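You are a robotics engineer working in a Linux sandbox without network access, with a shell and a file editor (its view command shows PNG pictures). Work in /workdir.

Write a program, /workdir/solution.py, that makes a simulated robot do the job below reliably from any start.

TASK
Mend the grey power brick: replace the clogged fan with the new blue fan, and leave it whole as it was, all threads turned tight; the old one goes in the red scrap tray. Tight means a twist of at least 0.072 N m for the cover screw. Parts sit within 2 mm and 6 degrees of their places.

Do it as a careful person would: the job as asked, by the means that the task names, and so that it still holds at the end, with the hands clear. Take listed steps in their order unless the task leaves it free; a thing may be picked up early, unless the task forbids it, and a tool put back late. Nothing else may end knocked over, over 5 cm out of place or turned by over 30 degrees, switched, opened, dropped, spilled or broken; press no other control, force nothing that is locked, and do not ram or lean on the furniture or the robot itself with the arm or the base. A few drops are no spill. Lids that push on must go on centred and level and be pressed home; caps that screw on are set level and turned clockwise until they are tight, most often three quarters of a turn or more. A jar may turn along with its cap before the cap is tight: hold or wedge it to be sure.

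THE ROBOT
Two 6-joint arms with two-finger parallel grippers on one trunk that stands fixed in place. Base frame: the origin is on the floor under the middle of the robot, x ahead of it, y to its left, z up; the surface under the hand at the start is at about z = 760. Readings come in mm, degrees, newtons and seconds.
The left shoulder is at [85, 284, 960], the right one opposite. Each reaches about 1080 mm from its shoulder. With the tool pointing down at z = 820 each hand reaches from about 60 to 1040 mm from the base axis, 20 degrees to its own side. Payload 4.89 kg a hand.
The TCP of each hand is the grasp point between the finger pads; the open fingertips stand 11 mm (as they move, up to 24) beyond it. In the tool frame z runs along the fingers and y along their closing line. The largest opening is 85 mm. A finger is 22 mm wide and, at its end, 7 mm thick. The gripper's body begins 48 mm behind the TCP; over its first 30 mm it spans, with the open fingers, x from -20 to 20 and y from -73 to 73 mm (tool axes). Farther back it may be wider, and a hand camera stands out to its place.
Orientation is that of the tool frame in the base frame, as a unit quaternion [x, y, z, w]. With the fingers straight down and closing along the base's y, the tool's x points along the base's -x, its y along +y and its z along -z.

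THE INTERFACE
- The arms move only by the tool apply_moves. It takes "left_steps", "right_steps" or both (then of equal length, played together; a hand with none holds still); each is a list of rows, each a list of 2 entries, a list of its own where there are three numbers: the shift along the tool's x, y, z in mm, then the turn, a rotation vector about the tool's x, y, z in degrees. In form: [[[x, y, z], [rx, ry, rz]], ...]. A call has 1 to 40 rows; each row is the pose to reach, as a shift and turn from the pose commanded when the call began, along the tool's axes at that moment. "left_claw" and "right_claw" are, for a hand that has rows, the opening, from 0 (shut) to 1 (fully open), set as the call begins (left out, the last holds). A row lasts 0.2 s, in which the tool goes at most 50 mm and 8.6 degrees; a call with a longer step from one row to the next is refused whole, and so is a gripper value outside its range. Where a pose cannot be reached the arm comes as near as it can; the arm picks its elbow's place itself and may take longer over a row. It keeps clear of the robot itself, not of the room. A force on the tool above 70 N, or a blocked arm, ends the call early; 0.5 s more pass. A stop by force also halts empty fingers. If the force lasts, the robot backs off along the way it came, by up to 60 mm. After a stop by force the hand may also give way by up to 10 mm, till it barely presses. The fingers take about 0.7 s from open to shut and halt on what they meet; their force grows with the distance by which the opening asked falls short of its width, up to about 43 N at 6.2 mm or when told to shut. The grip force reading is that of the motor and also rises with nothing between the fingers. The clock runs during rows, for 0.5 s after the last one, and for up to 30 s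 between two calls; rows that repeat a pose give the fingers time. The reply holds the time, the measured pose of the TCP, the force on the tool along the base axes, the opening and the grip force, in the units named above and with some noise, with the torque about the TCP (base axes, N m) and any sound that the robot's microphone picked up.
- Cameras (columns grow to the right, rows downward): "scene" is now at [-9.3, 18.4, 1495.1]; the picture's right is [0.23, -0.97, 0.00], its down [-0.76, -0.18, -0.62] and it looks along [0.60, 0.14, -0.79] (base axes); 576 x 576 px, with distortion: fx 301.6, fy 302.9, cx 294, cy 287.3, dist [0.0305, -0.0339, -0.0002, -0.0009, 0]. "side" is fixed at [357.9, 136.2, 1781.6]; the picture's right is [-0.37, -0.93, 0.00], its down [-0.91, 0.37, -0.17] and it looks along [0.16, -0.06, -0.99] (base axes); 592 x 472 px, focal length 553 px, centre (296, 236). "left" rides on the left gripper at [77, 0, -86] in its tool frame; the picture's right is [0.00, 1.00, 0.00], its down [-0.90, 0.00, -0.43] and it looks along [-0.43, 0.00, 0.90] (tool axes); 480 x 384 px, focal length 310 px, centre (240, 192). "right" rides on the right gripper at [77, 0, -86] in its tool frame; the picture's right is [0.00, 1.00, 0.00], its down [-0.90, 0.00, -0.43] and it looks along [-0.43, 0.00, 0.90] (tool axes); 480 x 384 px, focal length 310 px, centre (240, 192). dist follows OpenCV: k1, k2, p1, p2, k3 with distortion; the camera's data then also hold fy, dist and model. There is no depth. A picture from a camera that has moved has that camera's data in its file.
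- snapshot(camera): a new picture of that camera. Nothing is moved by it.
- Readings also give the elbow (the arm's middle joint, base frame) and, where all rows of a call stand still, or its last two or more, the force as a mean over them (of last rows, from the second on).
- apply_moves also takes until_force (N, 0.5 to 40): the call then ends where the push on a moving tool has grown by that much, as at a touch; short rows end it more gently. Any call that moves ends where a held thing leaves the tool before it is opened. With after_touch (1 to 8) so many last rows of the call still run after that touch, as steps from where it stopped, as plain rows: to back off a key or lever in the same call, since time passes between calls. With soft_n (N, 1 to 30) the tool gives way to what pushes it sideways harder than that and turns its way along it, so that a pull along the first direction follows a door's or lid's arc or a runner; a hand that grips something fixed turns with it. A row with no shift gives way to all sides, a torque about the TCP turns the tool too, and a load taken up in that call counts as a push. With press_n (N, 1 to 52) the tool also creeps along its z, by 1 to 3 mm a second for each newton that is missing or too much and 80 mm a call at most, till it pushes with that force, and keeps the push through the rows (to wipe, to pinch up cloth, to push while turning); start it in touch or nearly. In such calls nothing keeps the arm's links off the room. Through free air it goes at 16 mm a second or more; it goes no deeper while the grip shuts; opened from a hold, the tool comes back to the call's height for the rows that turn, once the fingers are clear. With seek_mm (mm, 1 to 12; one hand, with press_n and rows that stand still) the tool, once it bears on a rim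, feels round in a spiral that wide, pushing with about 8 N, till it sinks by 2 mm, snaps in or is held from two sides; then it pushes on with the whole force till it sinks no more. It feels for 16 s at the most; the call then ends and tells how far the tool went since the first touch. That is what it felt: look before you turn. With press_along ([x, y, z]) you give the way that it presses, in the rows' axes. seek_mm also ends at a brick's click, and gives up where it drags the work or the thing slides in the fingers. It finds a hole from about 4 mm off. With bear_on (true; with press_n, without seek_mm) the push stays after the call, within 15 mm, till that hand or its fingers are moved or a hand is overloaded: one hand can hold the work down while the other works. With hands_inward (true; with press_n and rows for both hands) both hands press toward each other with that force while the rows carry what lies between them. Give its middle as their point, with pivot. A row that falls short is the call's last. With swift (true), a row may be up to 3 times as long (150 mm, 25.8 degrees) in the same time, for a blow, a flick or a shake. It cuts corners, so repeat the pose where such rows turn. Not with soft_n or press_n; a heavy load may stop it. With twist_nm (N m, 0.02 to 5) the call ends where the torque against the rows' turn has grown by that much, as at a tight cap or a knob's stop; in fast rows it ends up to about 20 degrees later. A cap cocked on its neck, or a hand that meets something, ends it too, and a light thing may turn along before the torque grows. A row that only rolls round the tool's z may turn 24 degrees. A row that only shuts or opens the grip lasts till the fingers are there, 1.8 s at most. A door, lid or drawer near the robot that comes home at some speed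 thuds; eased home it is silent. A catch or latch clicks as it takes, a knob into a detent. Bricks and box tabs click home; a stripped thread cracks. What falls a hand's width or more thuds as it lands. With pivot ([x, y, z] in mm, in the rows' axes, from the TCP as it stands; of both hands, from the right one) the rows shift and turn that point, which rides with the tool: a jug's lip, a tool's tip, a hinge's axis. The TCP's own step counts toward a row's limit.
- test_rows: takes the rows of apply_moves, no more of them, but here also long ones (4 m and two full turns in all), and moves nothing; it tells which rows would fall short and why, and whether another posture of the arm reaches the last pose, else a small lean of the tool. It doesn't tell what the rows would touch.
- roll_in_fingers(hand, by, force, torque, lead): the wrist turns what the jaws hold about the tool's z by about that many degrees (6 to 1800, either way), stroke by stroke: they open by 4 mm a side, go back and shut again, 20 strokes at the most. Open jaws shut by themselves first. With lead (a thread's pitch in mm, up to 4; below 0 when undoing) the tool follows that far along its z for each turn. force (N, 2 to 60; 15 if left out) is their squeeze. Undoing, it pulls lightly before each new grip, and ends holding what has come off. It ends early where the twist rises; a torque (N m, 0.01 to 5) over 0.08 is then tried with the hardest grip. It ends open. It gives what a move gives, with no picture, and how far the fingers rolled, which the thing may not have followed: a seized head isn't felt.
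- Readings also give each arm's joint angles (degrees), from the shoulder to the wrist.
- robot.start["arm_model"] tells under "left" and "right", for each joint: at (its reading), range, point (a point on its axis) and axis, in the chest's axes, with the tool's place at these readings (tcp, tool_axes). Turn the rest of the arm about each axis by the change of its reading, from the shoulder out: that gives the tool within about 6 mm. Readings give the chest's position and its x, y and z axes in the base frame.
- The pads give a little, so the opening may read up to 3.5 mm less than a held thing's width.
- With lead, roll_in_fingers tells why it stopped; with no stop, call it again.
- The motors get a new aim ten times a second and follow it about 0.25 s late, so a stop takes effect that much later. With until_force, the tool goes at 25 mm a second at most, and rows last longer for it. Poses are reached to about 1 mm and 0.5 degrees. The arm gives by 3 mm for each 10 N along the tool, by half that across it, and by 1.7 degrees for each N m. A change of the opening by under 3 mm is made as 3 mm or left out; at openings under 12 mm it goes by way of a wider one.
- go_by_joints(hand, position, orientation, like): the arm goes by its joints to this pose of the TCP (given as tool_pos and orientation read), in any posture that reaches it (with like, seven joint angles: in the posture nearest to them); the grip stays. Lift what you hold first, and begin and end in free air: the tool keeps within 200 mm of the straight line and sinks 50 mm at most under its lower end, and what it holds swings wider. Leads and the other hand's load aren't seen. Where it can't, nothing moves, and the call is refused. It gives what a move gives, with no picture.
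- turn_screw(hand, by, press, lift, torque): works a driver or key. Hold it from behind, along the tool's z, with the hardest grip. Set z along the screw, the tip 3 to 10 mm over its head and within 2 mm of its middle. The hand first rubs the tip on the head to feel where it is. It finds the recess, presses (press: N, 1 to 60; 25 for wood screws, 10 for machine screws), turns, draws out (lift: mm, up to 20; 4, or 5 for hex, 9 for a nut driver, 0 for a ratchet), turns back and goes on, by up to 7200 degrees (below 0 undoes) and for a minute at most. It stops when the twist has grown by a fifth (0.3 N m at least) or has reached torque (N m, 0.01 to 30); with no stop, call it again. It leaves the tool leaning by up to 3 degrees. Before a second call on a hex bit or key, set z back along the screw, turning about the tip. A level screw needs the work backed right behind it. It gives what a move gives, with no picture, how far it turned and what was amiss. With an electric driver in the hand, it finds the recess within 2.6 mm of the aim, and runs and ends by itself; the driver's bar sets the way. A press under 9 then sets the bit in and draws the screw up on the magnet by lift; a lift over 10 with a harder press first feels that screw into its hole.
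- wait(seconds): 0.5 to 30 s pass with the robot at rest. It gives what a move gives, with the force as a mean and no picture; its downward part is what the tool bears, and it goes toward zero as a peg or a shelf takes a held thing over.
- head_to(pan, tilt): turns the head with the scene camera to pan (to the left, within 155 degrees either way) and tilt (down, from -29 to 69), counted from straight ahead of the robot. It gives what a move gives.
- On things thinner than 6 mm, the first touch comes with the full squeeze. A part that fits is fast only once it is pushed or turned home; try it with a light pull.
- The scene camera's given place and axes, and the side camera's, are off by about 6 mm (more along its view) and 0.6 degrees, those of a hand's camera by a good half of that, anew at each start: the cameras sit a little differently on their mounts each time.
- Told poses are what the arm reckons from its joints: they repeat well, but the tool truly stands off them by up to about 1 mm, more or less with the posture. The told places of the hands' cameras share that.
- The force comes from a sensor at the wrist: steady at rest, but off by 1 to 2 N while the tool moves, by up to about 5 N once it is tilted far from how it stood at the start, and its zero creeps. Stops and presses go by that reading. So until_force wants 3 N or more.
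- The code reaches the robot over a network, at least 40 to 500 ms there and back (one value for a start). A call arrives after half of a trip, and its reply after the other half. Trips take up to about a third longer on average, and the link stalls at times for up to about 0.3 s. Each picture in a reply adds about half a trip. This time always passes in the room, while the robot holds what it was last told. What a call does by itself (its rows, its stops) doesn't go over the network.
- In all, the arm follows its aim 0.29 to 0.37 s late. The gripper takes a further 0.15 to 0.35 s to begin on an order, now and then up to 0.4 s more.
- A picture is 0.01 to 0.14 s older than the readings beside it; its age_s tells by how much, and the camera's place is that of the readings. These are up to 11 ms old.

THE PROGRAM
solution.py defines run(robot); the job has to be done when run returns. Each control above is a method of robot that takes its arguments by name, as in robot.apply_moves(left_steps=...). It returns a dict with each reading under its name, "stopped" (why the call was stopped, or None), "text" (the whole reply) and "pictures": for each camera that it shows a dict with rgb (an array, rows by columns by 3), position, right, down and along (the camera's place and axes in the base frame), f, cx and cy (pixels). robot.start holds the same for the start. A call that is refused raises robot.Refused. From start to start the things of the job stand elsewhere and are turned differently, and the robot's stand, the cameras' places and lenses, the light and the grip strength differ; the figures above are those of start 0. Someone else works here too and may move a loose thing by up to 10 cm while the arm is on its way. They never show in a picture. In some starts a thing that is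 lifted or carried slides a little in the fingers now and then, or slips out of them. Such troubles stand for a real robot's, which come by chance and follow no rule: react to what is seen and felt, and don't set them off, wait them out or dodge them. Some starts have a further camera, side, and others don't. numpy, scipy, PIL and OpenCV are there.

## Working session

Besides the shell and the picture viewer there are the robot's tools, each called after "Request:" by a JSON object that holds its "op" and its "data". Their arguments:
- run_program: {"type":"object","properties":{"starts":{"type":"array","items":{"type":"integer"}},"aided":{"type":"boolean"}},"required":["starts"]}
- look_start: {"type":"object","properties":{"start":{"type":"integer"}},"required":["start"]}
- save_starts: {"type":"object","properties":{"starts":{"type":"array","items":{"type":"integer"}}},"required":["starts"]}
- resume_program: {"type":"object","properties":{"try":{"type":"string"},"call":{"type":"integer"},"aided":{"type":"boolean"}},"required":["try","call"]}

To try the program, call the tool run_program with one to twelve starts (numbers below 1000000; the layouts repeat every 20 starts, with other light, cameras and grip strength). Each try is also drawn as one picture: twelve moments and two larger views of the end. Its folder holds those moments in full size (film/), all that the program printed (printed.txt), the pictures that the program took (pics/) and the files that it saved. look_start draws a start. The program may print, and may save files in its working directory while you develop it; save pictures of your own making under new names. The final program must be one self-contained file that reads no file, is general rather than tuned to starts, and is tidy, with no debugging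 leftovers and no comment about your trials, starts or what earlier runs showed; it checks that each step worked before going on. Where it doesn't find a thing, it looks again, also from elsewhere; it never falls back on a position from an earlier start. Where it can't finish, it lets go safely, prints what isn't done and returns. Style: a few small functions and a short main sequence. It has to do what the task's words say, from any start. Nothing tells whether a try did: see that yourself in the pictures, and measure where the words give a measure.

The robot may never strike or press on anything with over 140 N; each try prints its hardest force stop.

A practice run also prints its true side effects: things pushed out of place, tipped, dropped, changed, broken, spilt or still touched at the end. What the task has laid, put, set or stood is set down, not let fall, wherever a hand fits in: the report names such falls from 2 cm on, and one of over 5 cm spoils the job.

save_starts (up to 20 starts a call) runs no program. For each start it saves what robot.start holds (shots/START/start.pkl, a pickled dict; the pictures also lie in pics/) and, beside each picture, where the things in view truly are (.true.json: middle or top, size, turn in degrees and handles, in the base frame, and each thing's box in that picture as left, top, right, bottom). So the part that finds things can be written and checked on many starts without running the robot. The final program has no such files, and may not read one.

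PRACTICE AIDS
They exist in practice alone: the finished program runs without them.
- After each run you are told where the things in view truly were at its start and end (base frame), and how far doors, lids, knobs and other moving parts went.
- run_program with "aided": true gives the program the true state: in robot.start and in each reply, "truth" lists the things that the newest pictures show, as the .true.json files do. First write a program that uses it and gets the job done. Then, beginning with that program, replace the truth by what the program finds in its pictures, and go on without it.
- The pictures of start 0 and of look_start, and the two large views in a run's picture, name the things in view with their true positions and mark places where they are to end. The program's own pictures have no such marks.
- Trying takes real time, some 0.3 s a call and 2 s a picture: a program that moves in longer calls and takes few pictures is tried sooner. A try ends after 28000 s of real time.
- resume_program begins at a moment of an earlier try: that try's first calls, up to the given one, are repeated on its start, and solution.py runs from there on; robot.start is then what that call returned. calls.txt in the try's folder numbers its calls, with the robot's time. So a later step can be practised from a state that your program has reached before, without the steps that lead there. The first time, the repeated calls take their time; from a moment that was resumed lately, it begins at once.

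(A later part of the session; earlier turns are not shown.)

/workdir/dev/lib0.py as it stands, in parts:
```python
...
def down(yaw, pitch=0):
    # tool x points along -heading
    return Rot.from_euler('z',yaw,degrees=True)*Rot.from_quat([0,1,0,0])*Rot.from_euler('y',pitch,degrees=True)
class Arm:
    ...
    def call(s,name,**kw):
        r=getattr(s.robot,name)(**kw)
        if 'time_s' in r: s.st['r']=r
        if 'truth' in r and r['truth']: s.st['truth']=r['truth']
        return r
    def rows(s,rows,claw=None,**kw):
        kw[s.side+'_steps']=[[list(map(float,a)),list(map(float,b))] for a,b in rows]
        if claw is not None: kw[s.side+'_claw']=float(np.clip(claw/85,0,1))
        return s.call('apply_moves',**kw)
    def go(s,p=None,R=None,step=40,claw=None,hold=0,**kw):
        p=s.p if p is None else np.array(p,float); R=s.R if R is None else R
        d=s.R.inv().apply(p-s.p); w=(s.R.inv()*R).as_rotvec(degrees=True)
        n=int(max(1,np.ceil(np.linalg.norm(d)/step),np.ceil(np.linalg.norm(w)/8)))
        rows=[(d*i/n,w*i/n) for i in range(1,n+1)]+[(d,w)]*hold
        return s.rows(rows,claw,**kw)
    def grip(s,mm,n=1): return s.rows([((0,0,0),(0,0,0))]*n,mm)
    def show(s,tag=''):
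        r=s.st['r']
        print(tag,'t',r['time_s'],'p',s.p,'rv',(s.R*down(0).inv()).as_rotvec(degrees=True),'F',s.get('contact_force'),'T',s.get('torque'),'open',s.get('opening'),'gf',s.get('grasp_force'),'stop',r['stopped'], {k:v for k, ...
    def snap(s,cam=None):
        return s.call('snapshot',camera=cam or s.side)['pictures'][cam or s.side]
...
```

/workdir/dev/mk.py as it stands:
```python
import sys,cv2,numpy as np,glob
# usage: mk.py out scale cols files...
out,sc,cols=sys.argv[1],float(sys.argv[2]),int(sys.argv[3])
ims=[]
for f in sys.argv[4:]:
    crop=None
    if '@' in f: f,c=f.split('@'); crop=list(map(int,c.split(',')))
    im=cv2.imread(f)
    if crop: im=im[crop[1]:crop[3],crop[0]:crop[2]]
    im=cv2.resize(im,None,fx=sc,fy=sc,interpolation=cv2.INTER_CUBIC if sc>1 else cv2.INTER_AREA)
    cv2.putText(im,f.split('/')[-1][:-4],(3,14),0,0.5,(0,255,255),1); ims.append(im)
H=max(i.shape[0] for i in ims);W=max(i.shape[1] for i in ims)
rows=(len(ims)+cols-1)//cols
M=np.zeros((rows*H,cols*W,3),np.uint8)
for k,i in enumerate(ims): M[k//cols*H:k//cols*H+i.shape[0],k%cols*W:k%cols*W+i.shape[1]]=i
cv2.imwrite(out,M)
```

Request:
{"op": "run_program", "data": {"starts": [0], "aided": true}}

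```text
start 0: the program ran to its end; ended at 168 s after 16 calls; force stops 0; side effects: gb screw3 is still touched; picture: runs/004_start0/film.png
truly, at the start (base frame, mm): grey power brick middle [759.0, 216.0, 777.0], turned -137.0 degrees; new blue fan middle [681.0, 106.0, 765.0], turned 23.0 degrees; brick cover middle [759.0, 216.0, 797.0], turned -137.0 degrees; cover screw middle [801.0, 282.0, 799.0], turned -137.0 degrees; cover screw middle [828.0, 253.0, 799.0], turned -137.0 degrees; cover screw middle [690.0, 178.0, 799.0], turned -137.0 degrees; cover screw middle [718.0, 149.0, 799.0], turned -137.0 degrees; scrap top [387.0, -52.0, 764.0], turned -138.0 degrees; laptop power button middle [726.0, -90.0, 769.0], slid to -0.0 (shut 0.0, open 2.0); red scrap tray middle [387.0, -52.0, 771.0], turned -138.0 degrees; cleaning cloth middle [553.0, -272.0, 761.0], its own corners [[540.0, -159.0, 761.0], [442.0, -281.0, 761.0], [563.0, -382.0, 761.0], [661.0, -259.0, 761.0]], 100% lying open; cross screwdriver middle [563.0, 175.0, 775.0], turned -149.0 degrees; laptop lid middle [878.0, -166.0, 881.0], turned to 108.1 degrees (shut 0.0, open 125.0); pen middle [647.0, -364.0, 765.0], turned -127.0 degrees; stapler arm middle [749.0, -383.0, 801.0], turned to -0.0 degrees (shut 0.0, open 9.0); laptop middle [885.0, -21.0, 768.0], turned 177.0 degrees
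truly, at the end (base frame, mm): grey power brick middle [759.0, 216.0, 777.0], turned -136.0 degrees; new blue fan middle [681.0, 106.0, 765.0], turned 23.0 degrees; brick cover middle [759.0, 216.0, 797.0], turned -136.0 degrees; cover screw middle [828.0, 254.0, 799.0], turned -136.0 degrees; cover screw middle [718.0, 149.0, 799.0], turned -136.0 degrees; scrap top [387.0, -52.0, 764.0], turned -138.0 degrees; cross screwdriver middle [563.0, 175.0, 775.0], turned -149.0 degrees; parts dish middle [902.0, 173.0, 770.0], turned -135.0 degrees; laptop power button middle [726.0, -90.0, 769.0], slid to -0.0 (shut 0.0, open 2.0); laptop middle [885.0, -21.0, 768.0], turned 177.0 degrees; red scrap tray middle [387.0, -52.0, 771.0], turned -138.0 degrees; cleaning cloth middle [553.0, -272.0, 761.0], its own corners [[540.0, -159.0, 761.0], [442.0, -281.0, 761.0], [563.0, -382.0, 761.0], [661.0, -259.0, 761.0]], 100% lying open; laptop lid middle [878.0, -166.0, 881.0], turned to 108.1 degrees (shut 0.0, open 125.0); pen middle [647.0, -364.0, 765.0], turned -127.0 degrees; stapler arm middle [749.0, -383.0, 801.0], turned to -0.0 degrees (shut 0.0, open 9.0)
truly, parts that move: laptop power button slides from 0 (shut) to 2 (open) mm: -0 at the start, -0 to -0 on the way, -0 at the end; laptop lid turns from 0 (shut) to 125 (open) degrees: 108.1 at the start, 108.1 to 108.1 on the way, 108.1 at the end; stapler arm turns from 0 (shut) to 9 (open) degrees: -0 at the start, -0 to -0 on the way, -0 at the end
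139.0, 0, [789.0, 815.0]), ([718.0, 149.0, 799.0], -136.0, 0, [786.0, 812.0])]
roll t 149.1 p [690.9 177.9 841.5] rv [  0.45   0.75 143.16] F [-0.3, 0.0, -0.1] T [0.0, -0.04, -0.01] open 8.9 gf 43.2 stop it has come off its thread and is still held {'fingers rolled': -190.0, 'strokes': 2}
time_s: 149.1
left_tool_pos: [690.9, 177.9, 841.5]
left_orientation: [0.949, -0.316, -0.003, 0.005]
left_contact_force: [-0.3, 0.0, -0.1]
left_torque: [0.0, -0.04, -0.01]
left_opening: 8.9
left_grasp_force: 43.2
left_joint angles: [9.4, 34.8, 0.0, 90.2, 124.7, 89.5, 152.5]
left_elbow: [298.0, 373.9, 1308.8]
right_tool_pos: [553.5, -88.7, 1062.9]
right_orientation: [0.0, 1.0, 0.001, 0.0]
right_cont
[([760.0, 216.0, 777.0], -137.0, 0, [760.0, 795.0]), ([829.0, 254.0, 799.0], -136.0, 0, [786.0, 812.0]), ([690.0, 178.0, 807.0], 52.0, 1, [794.0, 820.0]), ([718.0, 150.0, 799.0], -136.0, 0, [786.0, 812.0])]
roll t 165.7 p [690.7 177.7 839. ] rv [ -0.7    0.58 -36.72] F [-0.4, 0.3, 1.3] T [-0.05, -0.06, 0.01] open 0.0 gf 35.0 stop the grip shut on nothing {'fingers rolled': 0.0, 'strokes': 0}
time_s: 165.7
left_tool_pos: [690.7, 177.7, 839.0]
left_orientation: [0.315, 0.949, -0.006, -0.005]
left_contact_force: [-0.4, 0.3, 1.3]
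left_mean force: [-0.49, 0.27, 1.02]
left_torque: [-0.05, -0.06, 0.01]
left_opening: 0.0
left_grasp_force: 35.0
left_joint angles: [9.3, 35.1, 0.0, 90.1, 124.6, 89.4, -27.3]
left_elbow: [299.9, 373.0, 1307.9]
right_tool_pos: [553.5, -88.7, 1062.9]
right_orientati
[([759.0, 216.0, 777.0], -136.0, 0, [760.0, 795.0]), ([828.0, 254.0, 799.0], -136.0, 0, [786.0, 812.0]), ([690.0, 178.0, 802.0], 52.0, 0, [789.0, 815.0]), ([718.0, 149.0, 799.0], -136.0, 0, [786.0, 812.0])]
roll t 168.2 p [690.7 177.7 839. ] rv [ -0.7    0.58 -36.72] F [-0.2, 0.1, 1.0] T [-0.02, -0.03, 0.0] open 0.0 gf 34.7 stop the jaws are shut, and hold nothing {'fingers rolled': 0.0, 'strokes': 0}
time_s: 168.2
left_tool_pos: [690.7, 177.7, 839.0]
left_orientation: [0.315, 0.949, -0.006, -0.005]
left_contact_force: [-0.2, 0.1, 1.0]
left_mean force: [-0.46, 0.19, 1.08]
left_torque: [-0.02, -0.03, 0.0]
left_opening: 0.0
left_grasp_force: 34.7
left_joint angles: [9.3, 35.1, 0.0, 90.1, 124.6, 89.4, -27.3]
left_elbow: [299.9, 373.0, 1307.9]
right_tool_pos: [553.5, -88.7, 1062.9]
right_orientatio
[([759.0, 216.0, 777.0], -136.0, 0, [760.0, 795.0]), ([828.0, 254.0, 799.0], -136.0, 0, [786.0, 812.0]), ([690.0, 178.0, 802.0], 52.0, 0, [789.0, 815.0]), ([718.0, 149.0, 799.0], -136.0, 0, [786.0, 812.0])]
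```

```bash
cd /workdir; grep -E "^(roll|touch|wait|back| t|\[\()" runs/004_start0/printed.txt; sed -n 7,32p runs/004_start0/printed.txt; cat runs/004_start0/calls.txt; python3 dev/mk.py dev/a.png 2 3 $(ls runs/004_start0/pics/*_left.png | tail -n +2 | sed 's/$/@140,180,340,384/')
```

```text
 t 2.3 p [690.2 177.5 849.9] rv [ -0.12   0.   -47.28] F [-0.4, 0.3, 0.2] T [-0.05, -0.06, 0.02] open 18.0 gf 0.0 stop None {"left joints allow a turn about the tool's z of": [130.0, -210.0]}
 t 3.3 p [689.7 178.4 840.3] rv [ -0.12  -0.12 -46.67] F [-0.3, 0.3, 0.4] T [-0.03, -0.06, 0.02] open 18.0 gf 0.1 stop None {"left joints allow a turn about the tool's z of": [130.0, -210.0]}
touch t 6.3 p [689.9 178.2 832. ] rv [  0.35   0.24 -46.67] F [-0.2, -0.2, 1.4] T [0.02, -0.03, 0.01] open 18.0 gf 0.1 stop stopped in row 12 (left hand): the force on the tool changed by as much as was asked; the commanded pose now lies on the row's line, as far along as the tool got {"left joints allow a turn about the tool's z of": [130.0, -210.0], 'stopped in row 12 (left hand)': "the force on the tool changed by as much as was asked; the commanded pose now lies on the row's line, as far along as the tool got"}
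wait t 7.4 p [689.9 178.2 832. ] rv [  0.35   0.24 -46.67] F [-0.3, 0.0, 1.1] T [0.0, -0.03, 0.01] open 18.0 gf 0.0 stop None {}
back t 8.3 p [689.8 178.1 833.1] rv [  0.35   0.24 -46.67] F [-0.4, 0.0, 0.5] T [-0.01, -0.05, 0.01] open 18.5 gf 0.1 stop None {"left joints allow a turn about the tool's z of": [130.0, -210.0]}
roll t 62.6 p [690.2 178.4 834.8] rv [  0.58   0.29 133.07] F [-0.5, 0.0, 0.0] T [0.01, -0.08, -0.01] open 14.9 gf 0.1 stop None {'fingers rolled': -720.0, 'strokes': 5}
[([759.0, 216.0, 777.0], -137.0, 0, [760.0, 795.0]), ([828.0, 253.0, 799.0], -137.0, 0, [786.0, 812.0]), ([690.0, 178.0, 801.0], -137.0, 0, [788.0, 814.0]), ([718.0, 149.0, 799.0], -137.0, 0, [786.0, 812.0])]
roll t 131.1 p [690.3 178.4 836.1] rv [  0.44   0.87 133.33] F [-0.1, 0.1, 0.3] T [-0.03, -0.03, -0.02] open 14.9 gf 0.1 stop None {'fingers rolled': -720.0, 'strokes': 5}
[([760.0, 216.0, 777.0], -136.0, 0, [760.0, 795.0]), ([828.0, 254.0, 799.0], -136.0, 0, [786.0, 812.0]), ([691.0, 178.0, 802.0], -139.0, 0, [789.0, 815.0]), ([718.0, 149.0, 799.0], -136.0, 0, [786.0, 812.0])]
roll t 149.1 p [690.9 177.9 841.5] rv [  0.45   0.75 143.16] F [-0.3, 0.0, -0.1] T [0.0, -0.04, -0.01] open 8.9 gf 43.2 stop it has come off its thread and is still held {'fingers rolled': -190.0, 'strokes': 2}
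[([760.0, 216.0, 777.0], -137.0, 0, [760.0, 795.0]), ([829.0, 254.0, 799.0], -136.0, 0, [786.0, 812.0]), ([690.0, 178.0, 807.0], 52.0, 1, [794.0, 820.0]), ([718.0, 150.0, 799.0], -136.0, 0, [786.0, 812.0])]
roll t 165.7 p [690.7 177.7 839. ] rv [ -0.7    0.58 -36.72] F [-0.4, 0.3, 1.3] T [-0.05, -0.06, 0.01] open 0.0 gf 35.0 stop the grip shut on nothing {'fingers rolled': 0.0, 'strokes': 0}
[([759.0, 216.0, 777.0], -136.0, 0, [760.0, 795.0]), ([828.0, 254.0, 799.0], -136.0, 0, [786.0, 812.0]), ([690.0, 178.0, 802.0], 52.0, 0, [789.0, 815.0]), ([718.0, 149.0, 799.0], -136.0, 0, [786.0, 812.0])]
roll t 168.2 p [690.7 177.7 839. ] rv [ -0.7    0.58 -36.72] F [-0.2, 0.1, 1.0] T [-0.02, -0.03, 0.0] open 0.0 gf 34.7 stop the jaws are shut, and hold nothing {'fingers rolled': 0.0, 'strokes': 0}
[([759.0, 216.0, 777.0], -136.0, 0, [760.0, 795.0]), ([828.0, 254.0, 799.0], -136.0, 0, [786.0, 812.0]), ([690.0, 178.0, 802.0], 52.0, 0, [789.0, 815.0]), ([718.0, 149.0, 799.0], -136.0, 0, [786.0, 812.0])]
time_s: 62.6
left_tool_pos: [690.2, 178.4, 834.8]
left_orientation: [0.917, -0.398, -0.004, 0.002]
left_contact_force: [-0.5, 0.0, 0.0]
left_mean force: [-0.21, 0.16, 0.09]
left_torque: [0.01, -0.08, -0.01]
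left_opening: 14.9
left_grasp_force: 0.1
left_joint angles: [9.5, 35.3, 0.0, 90.6, 125.3, 89.8, 142.6]
left_elbow: [301.1, 373.0, 1307.1]
right_tool_pos: [553.5, -88.7, 1062.9]
right_orientation: [0.0, 1.0, 0.001, 0.0]
right_contact_force: [0.1, -0.2, 0.0]
right_mean force: [0.03, 0.02, -0.02]
right_torque: [0.03, 0.02, -0.01]
right_opening: 85.2
right_grasp_force: 0.0
right_joint angles: [20.8, 12.7, 0.0, 87.5, 100.2, 89.9, 20.8]
right_elbow: [145.0, -380.1, 1375.0]
chest position: [-0.0, -0.1, 960.2]
chest axes: [[1.0, 0.0, 0.0], [0.0, 1.0, 0.0], [0.0, 0.0, 1.0]]
head pan, tilt: [13.5, 51.8]
fingers rolled: -720.0
strokes: 5
[([759.0, 216.0, 777.0], -137.0, 0, [760.0, 795.0]), ([828.0, 253.0, 799.0], -137.0, 0, [786.0, 812.0]), ([690.0, 178.0, 801.0], -137.0, 0, [788.0, 814.0]), ([718.0, 149.0, 799.0], -137.0, 0, [786.0, 812.0])]
roll t 131.1 p [690.3 178.4 836.1] rv [  0.44   0.87 133.33] F [-0.1, 0.1, 0.3] T [-0.03, -0.03, -0.02] open 14.9 gf 0.1 stop None {'fingers rolled': -720.0, 'strokes': 5}
1 2.3 s apply_moves
2 3.3 s apply_moves
3 6.3 s apply_moves
4 7.4 s wait
5 8.3 s apply_moves
6 8.4 s snapshot
7 62.6 s roll_in_fingers
8 62.8 s snapshot
9 131.1 s roll_in_fingers
10 131.2 s snapshot
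11 149.1 s roll_in_fingers
12 149.3 s snapshot
13 165.7 s roll_in_fingers
14 165.8 s snapshot
15 168.2 s roll_in_fingers
16 168.3 s snapshot
```

View /workdir/dev/a.png

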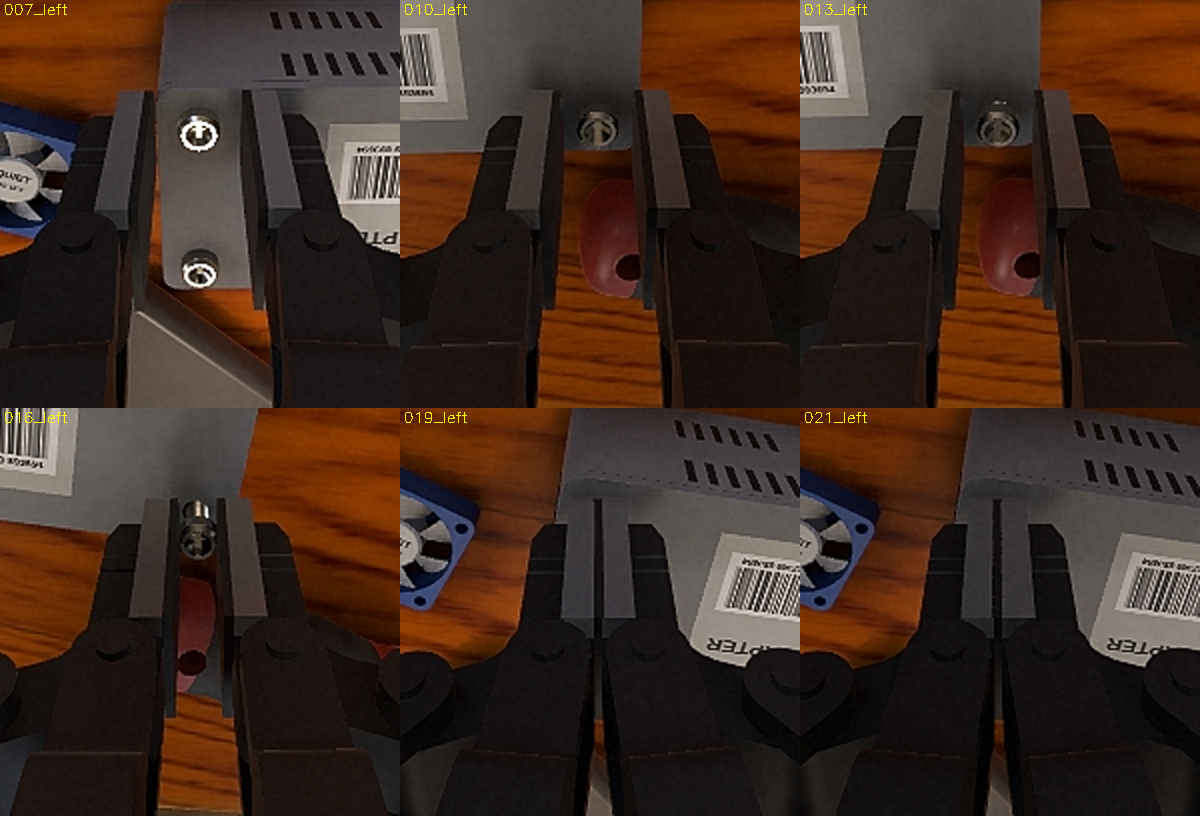

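```bash
cd /workdir; cat > dev/e1.py <<'E'
def screws(r): return [(t['name'][-5:],t['centre'],t['yaw'],t['tilt']) for t in r['truth'] if 'screw' in t['name'] and 'driver' not in t['name'] or 'brick' in t['name'] or 'fan' in t['name']]
def ext(w): return 24-(56.9-np.sqrt(57.15**2-(w/2-5.5)**2))
def run(robot):
    st={'r':robot.start,'truth':robot.start['truth']}
    L=Arm(robot,'left',st); R=Arm(robot,'right',st)
    yaw=-47
    for s in [(690,178),(718,149),(828,253),(801,282)]:
        t0=time.time()
        L.go([s[0],s[1],850],down(yaw),claw=18)
        L.go([s[0],s[1],838],down(yaw))
        L.go([s[0],s[1],825],down(yaw),step=1,until_force=4); L.show('touch')
        L.rows([((0,0,-1.2),(0,0,0))])
        r=L.call('roll_in_fingers',hand='left',by=-1800,force=30,lead=-0.7); L.show('roll')
        L.snap(); print(screws({'truth':st['truth']}))
        L.rows([((0,0,i),(0,0,0)) for i in range(1,9)],until_force=3); L.show('down')
        L.grip(18,2)
        L.snap(); print(screws({'truth':st['truth']}))
        L.go(L.p+[0,0,20])
        print('real',time.time()-t0)
    L.go([759,216,880],down(43),claw=85); L.snap(); print(screws({'truth':st['truth']}))
E
cat dev/lib0.py dev/e1.py > solution.py
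```

```text
(no output)
```

Request:
{"op": "run_program", "data": {"starts": [0], "aided": true}}

```text
start 0: the program crashed; ended at 83 s after 13 calls; force stops 0; side effects: none; picture: runs/005_start0/film.png
truly, at the start (base frame, mm): grey power brick middle [759.0, 216.0, 777.0], turned -137.0 degrees; new blue fan middle [681.0, 106.0, 765.0], turned 23.0 degrees; brick cover middle [759.0, 216.0, 797.0], turned -137.0 degrees; cover screw middle [801.0, 282.0, 799.0], turned -137.0 degrees; cover screw middle [828.0, 253.0, 799.0], turned -137.0 degrees; cover screw middle [690.0, 178.0, 799.0], turned -137.0 degrees; cover screw middle [718.0, 149.0, 799.0], turned -137.0 degrees; scrap top [387.0, -52.0, 764.0], turned -138.0 degrees; laptop power button middle [726.0, -90.0, 769.0], slid to -0.0 (shut 0.0, open 2.0); red scrap tray middle [387.0, -52.0, 771.0], turned -138.0 degrees; cleaning cloth middle [553.0, -272.0, 761.0], its own corners [[540.0, -159.0, 761.0], [442.0, -281.0, 761.0], [563.0, -382.0, 761.0], [661.0, -259.0, 761.0]], 100% lying open; cross screwdriver middle [563.0, 175.0, 775.0], turned -149.0 degrees; laptop lid middle [878.0, -166.0, 881.0], turned to 108.1 degrees (shut 0.0, open 125.0); pen middle [647.0, -364.0, 765.0], turned -127.0 degrees; stapler arm middle [749.0, -383.0, 801.0], turned to -0.0 degrees (shut 0.0, open 9.0); laptop middle [885.0, -21.0, 768.0], turned 177.0 degrees
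truly, at the end (base frame, mm): grey power brick middle [759.0, 216.0, 777.0], turned -137.0 degrees; new blue fan middle [681.0, 106.0, 765.0], turned 23.0 degrees; brick cover middle [759.0, 216.0, 797.0], turned -137.0 degrees; cover screw middle [828.0, 253.0, 799.0], turned -137.0 degrees; cover screw middle [690.0, 178.0, 801.0], turned 52.0 degrees; cover screw middle [718.0, 149.0, 799.0], turned -137.0 degrees; scrap top [387.0, -52.0, 764.0], turned -138.0 degrees; cross screwdriver middle [563.0, 175.0, 775.0], turned -149.0 degrees; parts dish middle [902.0, 173.0, 770.0], turned -135.0 degrees; laptop power button middle [726.0, -90.0, 769.0], slid to -0.0 (shut 0.0, open 2.0); laptop middle [885.0, -21.0, 768.0], turned 177.0 degrees; red scrap tray middle [387.0, -52.0, 771.0], turned -138.0 degrees; cleaning cloth middle [553.0, -272.0, 761.0], its own corners [[540.0, -159.0, 761.0], [442.0, -281.0, 761.0], [563.0, -382.0, 761.0], [661.0, -259.0, 761.0]], 100% lying open; laptop lid middle [878.0, -166.0, 881.0], turned to 108.1 degrees (shut 0.0, open 125.0); pen middle [647.0, -364.0, 765.0], turned -127.0 degrees; stapler arm middle [749.0, -383.0, 801.0], turned to -0.0 degrees (shut 0.0, open 9.0)
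truly, parts that move: laptop power button slides from 0 (shut) to 2 (open) mm: -0 at the start, -0 to -0 on the way, -0 at the end; laptop lid turns from 0 (shut) to 125 (open) degrees: 108.1 at the start, 108.1 to 108.1 on the way, 108.1 at the end; stapler arm turns from 0 (shut) to 9 (open) degrees: -0 at the start, -0 to -0 on the way, -0 at the end
ose now lies on the row's line, as far along as the tool got {"left joints allow a turn about the tool's z of": [130.0, -210.0], 'stopped in row 10 (left hand)': "the force on the tool changed by as much as was asked; the commanded pose now lies on the row's line, as far along as the tool got"}
roll t 75.8 p [690.3 178.2 835.2] rv [  0.3    0.15 142.55] F [-0.3, 0.2, -0.2] T [-0.03, -0.03, -0.01] open 14.9 gf 0.1 stop None {'fingers rolled': -910.0, 'strokes': 6}
[('brick', [759.0, 216.0, 777.0], -137.0, 0), ('e fan', [681.0, 106.0, 765.0], 23.0, 0), ('cover', [759.0, 216.0, 797.0], -137.0, 0), ('screw', [828.0, 253.0, 799.0], -137.0, 0), ('screw', [690.0, 178.0, 801.0], 52.0, 0), ('screw', [718.0, 149.0, 799.0], -137.0, 0)]
down t 77.8 p [690.2 178.4 832.2] rv [  0.3    0.15 142.55] F [-0.4, 0.1, 1.0] T [0.0, -0.07, 0.0] open 14.9 gf 0.0 stop stopped in row 6 (left hand): the force on the tool changed by as much as was asked; the commanded pose now lies on the row's line, as far along as the tool got {"left joints allow a turn about the tool's z of": [320.0, -20.0], 'stopped in row 6 (left hand)': "the force on the tool changed by as much as was asked; the commanded pose now lies on the row's line, as far along as the tool got"}
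[('brick', [759.0, 216.0, 777.0], -137.0, 0), ('e fan', [681.0, 106.0, 765.0], 23.0, 0), ('cover', [759.0, 216.0, 797.0], -137.0, 0), ('screw', [828.0, 253.0, 799.0], -137.0, 0), ('screw', [690.0, 178.0, 801.0], 52.0, 0), ('screw', [718.0, 149.0, 799.0], -137.0, 0)]
real 169.61091542243958
Traceback (most recent call last):
  File "solution.py", line 48, in run
    L.go([s[0],s[1],825],down(yaw),step=1,until_force=4); L.show('touch')
    ~~~~^^^^^^^^^^^^^^^^^^^^^^^^^^^^^^^^^^^^^^^^^^^^^^^^
  File "solution.py", line 28, in go
    return s.rows(rows,claw,**kw)
           ~~~~~~^^^^^^^^^^^^^^^^
  File "solution.py", line 22, in rows
    return s.call('apply_moves',**kw)
           ~~~~~~^^^^^^^^^^^^^^^^^^^^
  File "solution.py", line 15, in call
    r=getattr(s.robot,name)(**kw)
Refused: the rows must be a list of 1 to 40 entries
```

```bash
cd /workdir; cut -c1-330 runs/005_start0/printed.txt; tail -3 runs/005_start0/calls.txt
```

```text
touch t 7.6 p [690.  178.1 832.2] rv [  0.12   0.   -47.03] F [0.4, 0.1, 1.1] T [-0.02, 0.01, 0.0] open 18.5 gf 0.1 stop stopped in row 10 (left hand): the force on the tool changed by as much as was asked; the commanded pose now lies on the row's line, as far along as the tool got {"left joints allow a turn about the tool's z o
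roll t 75.8 p [690.3 178.2 835.2] rv [  0.3    0.15 142.55] F [-0.3, 0.2, -0.2] T [-0.03, -0.03, -0.01] open 14.9 gf 0.1 stop None {'fingers rolled': -910.0, 'strokes': 6}
[('brick', [759.0, 216.0, 777.0], -137.0, 0), ('e fan', [681.0, 106.0, 765.0], 23.0, 0), ('cover', [759.0, 216.0, 797.0], -137.0, 0), ('screw', [828.0, 253.0, 799.0], -137.0, 0), ('screw', [690.0, 178.0, 801.0], 52.0, 0), ('screw', [718.0, 149.0, 799.0], -137.0, 0)]
down t 77.8 p [690.2 178.4 832.2] rv [  0.3    0.15 142.55] F [-0.4, 0.1, 1.0] T [0.0, -0.07, 0.0] open 14.9 gf 0.0 stop stopped in row 6 (left hand): the force on the tool changed by as much as was asked; the commanded pose now lies on the row's line, as far along as the tool got {"left joints allow a turn about the tool's z of
[('brick', [759.0, 216.0, 777.0], -137.0, 0), ('e fan', [681.0, 106.0, 765.0], 23.0, 0), ('cover', [759.0, 216.0, 797.0], -137.0, 0), ('screw', [828.0, 253.0, 799.0], -137.0, 0), ('screw', [690.0, 178.0, 801.0], 52.0, 0), ('screw', [718.0, 149.0, 799.0], -137.0, 0)]
real 169.61091542243958
Traceback (most recent call last):
  File "solution.py", line 48, in run
    L.go([s[0],s[1],825],down(yaw),step=1,until_force=4); L.show('touch')
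    ~~~~^^^^^^^^^^^^^^^^^^^^^^^^^^^^^^^^^^^^^^^^^^^^^^^^
  File "solution.py", line 28, in go
    return s.rows(rows,claw,**kw)
           ~~~~~~^^^^^^^^^^^^^^^^
  File "solution.py", line 22, in rows
    return s.call('apply_moves',**kw)
           ~~~~~~^^^^^^^^^^^^^^^^^^^^
  File "solution.py", line 15, in call
    r=getattr(s.robot,name)(**kw)
Refused: the rows must be a list of 1 to 40 entries
10 80.1 s apply_moves
11 81.6 s apply_moves
12 82.5 s apply_moves
```

```bash
cd /workdir; cat > dev/lib0.py <<'E'
import numpy as np, cv2, pickle, os, time
from scipy.spatial.transform import Rotation as Rot
np.set_printoptions(precision=2,suppress=True,linewidth=160)
T0=time.time()
def down(yaw, pitch=0):
    return Rot.from_euler('z',yaw,degrees=True)*Rot.from_quat([0,1,0,0])*Rot.from_euler('y',pitch,degrees=True)
def ext(w): return 24-(56.9-np.sqrt(57.15**2-(w/2-5.5)**2))
def wrap(a,m=360): return (a+m/2)%m-m/2
class Arm:
    def __init__(s,robot,side,st):
        s.robot,s.side,s.st=robot,side,st; s.sg=1 if side=='left' else -1
        s.base=np.array([60.,420*s.sg])
    @property
    def p(s): return np.array(s.st['r'][s.side+'_tool_pos'],float)
    @property
    def R(s): return Rot.from_quat(s.st['r'][s.side+'_orientation'])
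    @property
    def yaw(s):
        j=s.get('joint angles'); y0=s.sg*(j[6]-j[0]); y=s.R.apply([0,1,0])
        return y0+wrap(np.degrees(np.arctan2(-y[0],y[1]))-y0)
    def heading(s,p):
        d=np.array(p[:2])-s.base
        return np.degrees(np.arctan2(d[1],d[0])+s.sg*np.arcsin(134/np.linalg.norm(d)))
    def get(s,k): return s.st['r'][s.side+'_'+k]
    def call(s,name,**kw):
        r=getattr(s.robot,name)(**kw)
        if 'time_s' in r: s.st['r']=r
        if 'truth' in r and r['truth']: s.st['truth']=r['truth']
        return r
    def rows(s,rows,claw=None,**kw):
        kw[s.side+'_steps']=[[list(map(float,a)),list(map(float,b))] for a,b in rows]
        if claw is not None: kw[s.side+'_claw']=float(np.clip(claw/85,0,1))
        return s.call('apply_moves',**kw)
    def go(s,p=None,yaw=None,step=45,turn=8.4,claw=None,hold=0,pre=0,pitch=0,**kw):
        p0,y0,R0=s.p,s.yaw,s.R
        p=p0 if p is None else np.array(p,float); yaw=y0 if yaw is None else yaw
        tilt=(down(y0).inv()*R0).as_rotvec(degrees=True); t1=np.array([0,pitch,0.])
        n=int(max(1,np.ceil(np.linalg.norm(p-p0)/step),np.ceil((abs(yaw-y0)+np.linalg.norm(tilt-t1))/turn)))
        rows=[((0,0,0),(0,0,0))]*pre
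        for i in range(1,n+1):
            f=i/n
            Rt=down(y0+f*(yaw-y0))*Rot.from_rotvec(tilt*(1-f)+t1*f,degrees=True)
            rows.append((R0.inv().apply(p-p0)*f,(R0.inv()*Rt).as_rotvec(degrees=True)))
        return s.rows(rows+rows[-1:]*hold,claw,**kw)
    def roll(s,by,rise=0,step=24,claw=None,pre=0,hold=0,**kw):
        n=int(np.ceil(abs(by)/step))
        rows=[((0,0,0),(0,0,0))]*pre+[((0,0,-rise*i/n),(0,0,by*i/n)) for i in range(1,n+1)]
        return s.rows(rows+rows[-1:]*hold,claw,**kw)
    def grip(s,mm,n=1): return s.rows([((0,0,0),(0,0,0))]*n,mm)
    def show(s,tag=''):
        r=s.st['r']; z=s.R.apply([0,0,1])
        print(f"{tag} t {r['time_s']} real {time.time()-T0:.0f} p",s.p,f"yaw {s.yaw:.1f} j7 {s.get('joint angles')[6]} tilt",np.degrees(z[:2]),'F',s.get('contact_force'),'T',s.get('torque'),'op',s.get('opening'),'gf',s.get('grasp_force'),(r['stopped'] or '')[:90], {k:v for k,v in r.items() if not k.startswith(('left','right','chest','head','stopped')) and k not in ('time_s','text','pictures','truth','arm_model')} or '',flush=True)
    def snap(s,cam=None):
        return s.call('snapshot',camera=cam or s.side)['pictures'][cam or s.side]
def things(truth,name):
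    return [t for t in truth if t['name']==name]
def tr(st): print('   TRUE',' | '.join(f"{t['name'][-5:]} {t['centre']} {t['yaw']} {t['tilt']}" for t in st['truth'] if 'screw' in t['name'] and 'driver' not in t['name'] or 'brick' in t['name'] or 'fan' in t['name']))
E
cat > dev/e1.py <<'E'
def run(robot):
    st={'r':robot.start,'truth':robot.start['truth']}
    L=Arm(robot,'left',st); R=Arm(robot,'right',st)
    for k,s in enumerate([(690,178),(718,149),(828,253),(801,282)]):
        h=L.heading(s)
        L.go([s[0],s[1],850],h-165,claw=15,turn=25,step=100,swift=True,hold=1); L.show('over')
        L.go([s[0],s[1],833],h-165,step=10); L.show('down')
        step,kw=[(24,{}),(48,{'swift':True}),(33,{'swift':True}),(24,{})][k]
        for i in range(5):
            try:
                if k==0:
                    L.grip(0); L.show('shut')
                    L.roll(-330,0.7); L.show('undo')
                    L.grip(15); L.show('open')
                    L.roll(330); L.show('back')
                else:
                    L.roll(-330,0.7,step,claw=0,pre=1,**kw); L.show('undo')
                    L.roll(330,0,step,claw=15,pre=1,**kw); L.show('back')
            except robot.Refused as e:
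                print(e); step=25
            L.snap('side'); tr(st)
        L.grip(0); L.go(L.p+[0,0,4],step=1); L.show('pull'); L.snap(); tr(st)
        L.go(L.p-[0,0,4],step=1); L.grip(15); L.snap(); tr(st)
        L.go(L.p+[0,0,20])
    L.go([759,216,880],43,claw=85); L.snap(); tr(st)
E
cat dev/lib0.py dev/e1.py > solution.py
```

```text
(no output)
```

Request:
{"op": "run_program", "data": {"starts": [0], "aided": true}}

```text
start 0: the program ran to its end; ended at 205 s after 106 calls; force stops 0; side effects: none; picture: runs/006_start0/film.png
truly, at the start (base frame, mm): grey power brick middle [759.0, 216.0, 777.0], turned -137.0 degrees; new blue fan middle [681.0, 106.0, 765.0], turned 23.0 degrees; brick cover middle [759.0, 216.0, 797.0], turned -137.0 degrees; cover screw middle [801.0, 282.0, 799.0], turned -137.0 degrees; cover screw middle [828.0, 253.0, 799.0], turned -137.0 degrees; cover screw middle [690.0, 178.0, 799.0], turned -137.0 degrees; cover screw middle [718.0, 149.0, 799.0], turned -137.0 degrees; scrap top [387.0, -52.0, 764.0], turned -138.0 degrees; laptop power button middle [726.0, -90.0, 769.0], slid to -0.0 (shut 0.0, open 2.0); red scrap tray middle [387.0, -52.0, 771.0], turned -138.0 degrees; cleaning cloth middle [553.0, -272.0, 761.0], its own corners [[540.0, -159.0, 761.0], [442.0, -281.0, 761.0], [563.0, -382.0, 761.0], [661.0, -259.0, 761.0]], 100% lying open; cross screwdriver middle [563.0, 175.0, 775.0], turned -149.0 degrees; laptop lid middle [878.0, -166.0, 881.0], turned to 108.1 degrees (shut 0.0, open 125.0); pen middle [647.0, -364.0, 765.0], turned -127.0 degrees; stapler arm middle [749.0, -383.0, 801.0], turned to -0.0 degrees (shut 0.0, open 9.0); laptop middle [885.0, -21.0, 768.0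], turned 177.0 degrees
truly, at the end (base frame, mm): grey power brick middle [760.0, 215.0, 777.0], turned -137.0 degrees; new blue fan middle [681.0, 106.0, 765.0], turned 23.0 degrees; brick cover middle [760.0, 215.0, 797.0], turned -137.0 degrees; cover screw middle [802.0, 282.0, 802.0], turned 64.0 degrees; cover screw middle [829.0, 253.0, 802.0], turned 100.0 degrees; cover screw middle [691.0, 178.0, 802.0], turned 68.0 degrees; cover screw middle [719.0, 149.0, 799.0], turned -127.0 degrees; scrap top [387.0, -52.0, 764.0], turned -138.0 degrees; parts dish middle [902.0, 173.0, 770.0], turned -135.0 degrees; cross screwdriver middle [563.0, 175.0, 775.0], turned -149.0 degrees; laptop middle [885.0, -21.0, 768.0], turned 177.0 degrees; laptop power button middle [726.0, -90.0, 769.0], slid to -0.0 (shut 0.0, open 2.0); red scrap tray middle [387.0, -52.0, 771.0], turned -138.0 degrees; cleaning cloth middle [553.0, -272.0, 761.0], its own corners [[540.0, -159.0, 761.0], [442.0, -281.0, 761.0], [563.0, -382.0, 761.0], [661.0, -259.0, 761.0]], 100% lying open; laptop lid middle [878.0, -166.0, 881.0], turned to 108.1 degrees (shut 0.0, open 125.0); base cover middle [1147.0, 241.0, 800.0], turned -138.0 degrees
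truly, parts that move: laptop power button slides from 0 (shut) to 2 (open) mm: -0 at the start, -0 to -0 on the way, -0 at the end; laptop lid turns from 0 (shut) to 125 (open) degrees: 108.1 at the start, 108.1 to 108.1 on the way, 108.1 at the end; stapler arm turns from 0 (shut) to 9 (open) degrees: -0 at the start, -0 to -0 on the way, -0 at the end
 F [-0.5, 0.1, 0.2] T [-0.02, -0.09, -0.01] op 14.4 gf 0.1  
   TRUE brick [760.0, 215.0, 777.0] -137.0 0 | e fan [681.0, 106.0, 765.0] 23.0 0 | cover [760.0, 215.0, 797.0] -137.0 0 | screw [802.0, 282.0, 801.0] 133.0 0 | screw [829.0, 253.0, 802.0] 100.0 0 | screw [691.0, 178.0, 802.0] 68.0 0 | screw [719.0, 149.0, 799.0] -127.0 0
undo t 178.3 real 301 p [801.9 281.6 838.7] yaw 164.9 j7 165.2 tilt [ 0.21 -0.14] F [-0.9, 0.1, 5.9] T [-0.12, -0.02, -0.02] op 0.0 gf 33.2  
back t 182.9 real 306 p [801.7 282.2 835.9] yaw -165.1 j7 -164.9 tilt [ 0.36 -0.07] F [-0.2, 0.0, 0.2] T [0.0, -0.04, -0.02] op 14.9 gf 0.0  
   TRUE brick [761.0, 216.0, 777.0] -137.0 0 | e fan [681.0, 106.0, 765.0] 23.0 0 | cover [761.0, 216.0, 797.0] -137.0 0 | screw [802.0, 282.0, 802.0] 93.0 0 | screw [830.0, 253.0, 802.0] 100.0 0 | screw [692.0, 178.0, 802.0] 68.0 0 | screw [719.0, 149.0, 799.0] -127.0 0
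undo t 187.4 real 317 p [801.2 281.8 836.6] yaw 164.9 j7 165.2 tilt [ 0.23 -0.03] F [-0.4, 0.4, 0.1] T [-0.03, -0.04, -0.01] op 8.9 gf 43.3  
back t 191.5 real 321 p [801.3 282.  836.8] yaw -165.1 j7 -164.9 tilt [-0.08 -0.24] F [-0.3, 0.1, -0.3] T [0.0, -0.04, -0.01] op 14.4 gf 0.2  
   TRUE brick [760.0, 215.0, 777.0] -137.0 0 | e fan [681.0, 106.0, 765.0] 23.0 0 | cover [760.0, 215.0, 797.0] -137.0 0 | screw [802.0, 282.0, 802.0] 63.0 0 | screw [829.0, 253.0, 802.0] 100.0 0 | screw [691.0, 177.0, 802.0] 68.0 0 | screw [718.0, 148.0, 799.0] -127.0 0
pull t 194.7 real 327 p [801.1 281.9 840.9] yaw -165.1 j7 -164.6 tilt [-0.16  0.33] F [-0.3, 0.3, 0.1] T [-0.05, -0.07, -0.01] op 0.0 gf 34.3 stopped in row 4 (left hand): the held thing left the tool; the commanded pose is now the  
   TRUE brick [760.0, 215.0, 777.0] -137.0 0 | e fan [681.0, 106.0, 765.0] 23.0 0 | cover [760.0, 215.0, 797.0] -137.0 0 | screw [829.0, 253.0, 802.0] 100.0 0 | screw [691.0, 178.0, 802.0] 68.0 0 | screw [719.0, 149.0, 799.0] -127.0 0 | brick [1143.0, 237.0, 780.0] -138.0 0
   TRUE brick [760.0, 215.0, 777.0] -137.0 0 | e fan [681.0, 106.0, 765.0] 23.0 0 | cover [760.0, 215.0, 797.0] -137.0 0 | screw [802.0, 282.0, 802.0] 64.0 0 | screw [829.0, 253.0, 802.0] 100.0 0 | screw [691.0, 178.0, 802.0] 68.0 0 | screw [719.0, 149.0, 799.0] -127.0 0
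   TRUE brick [760.0, 215.0, 777.0] -137.0 0 | e fan [681.0, 106.0, 765.0] 23.0 0 | cover [760.0, 215.0, 797.0] -137.0 0 | screw [802.0, 282.0, 802.0] 64.0 0 | screw [829.0, 253.0, 802.0] 100.0 0 | screw [691.0, 178.0, 802.0] 68.0 0 | screw [719.0, 149.0, 799.0] -127.0 0
```

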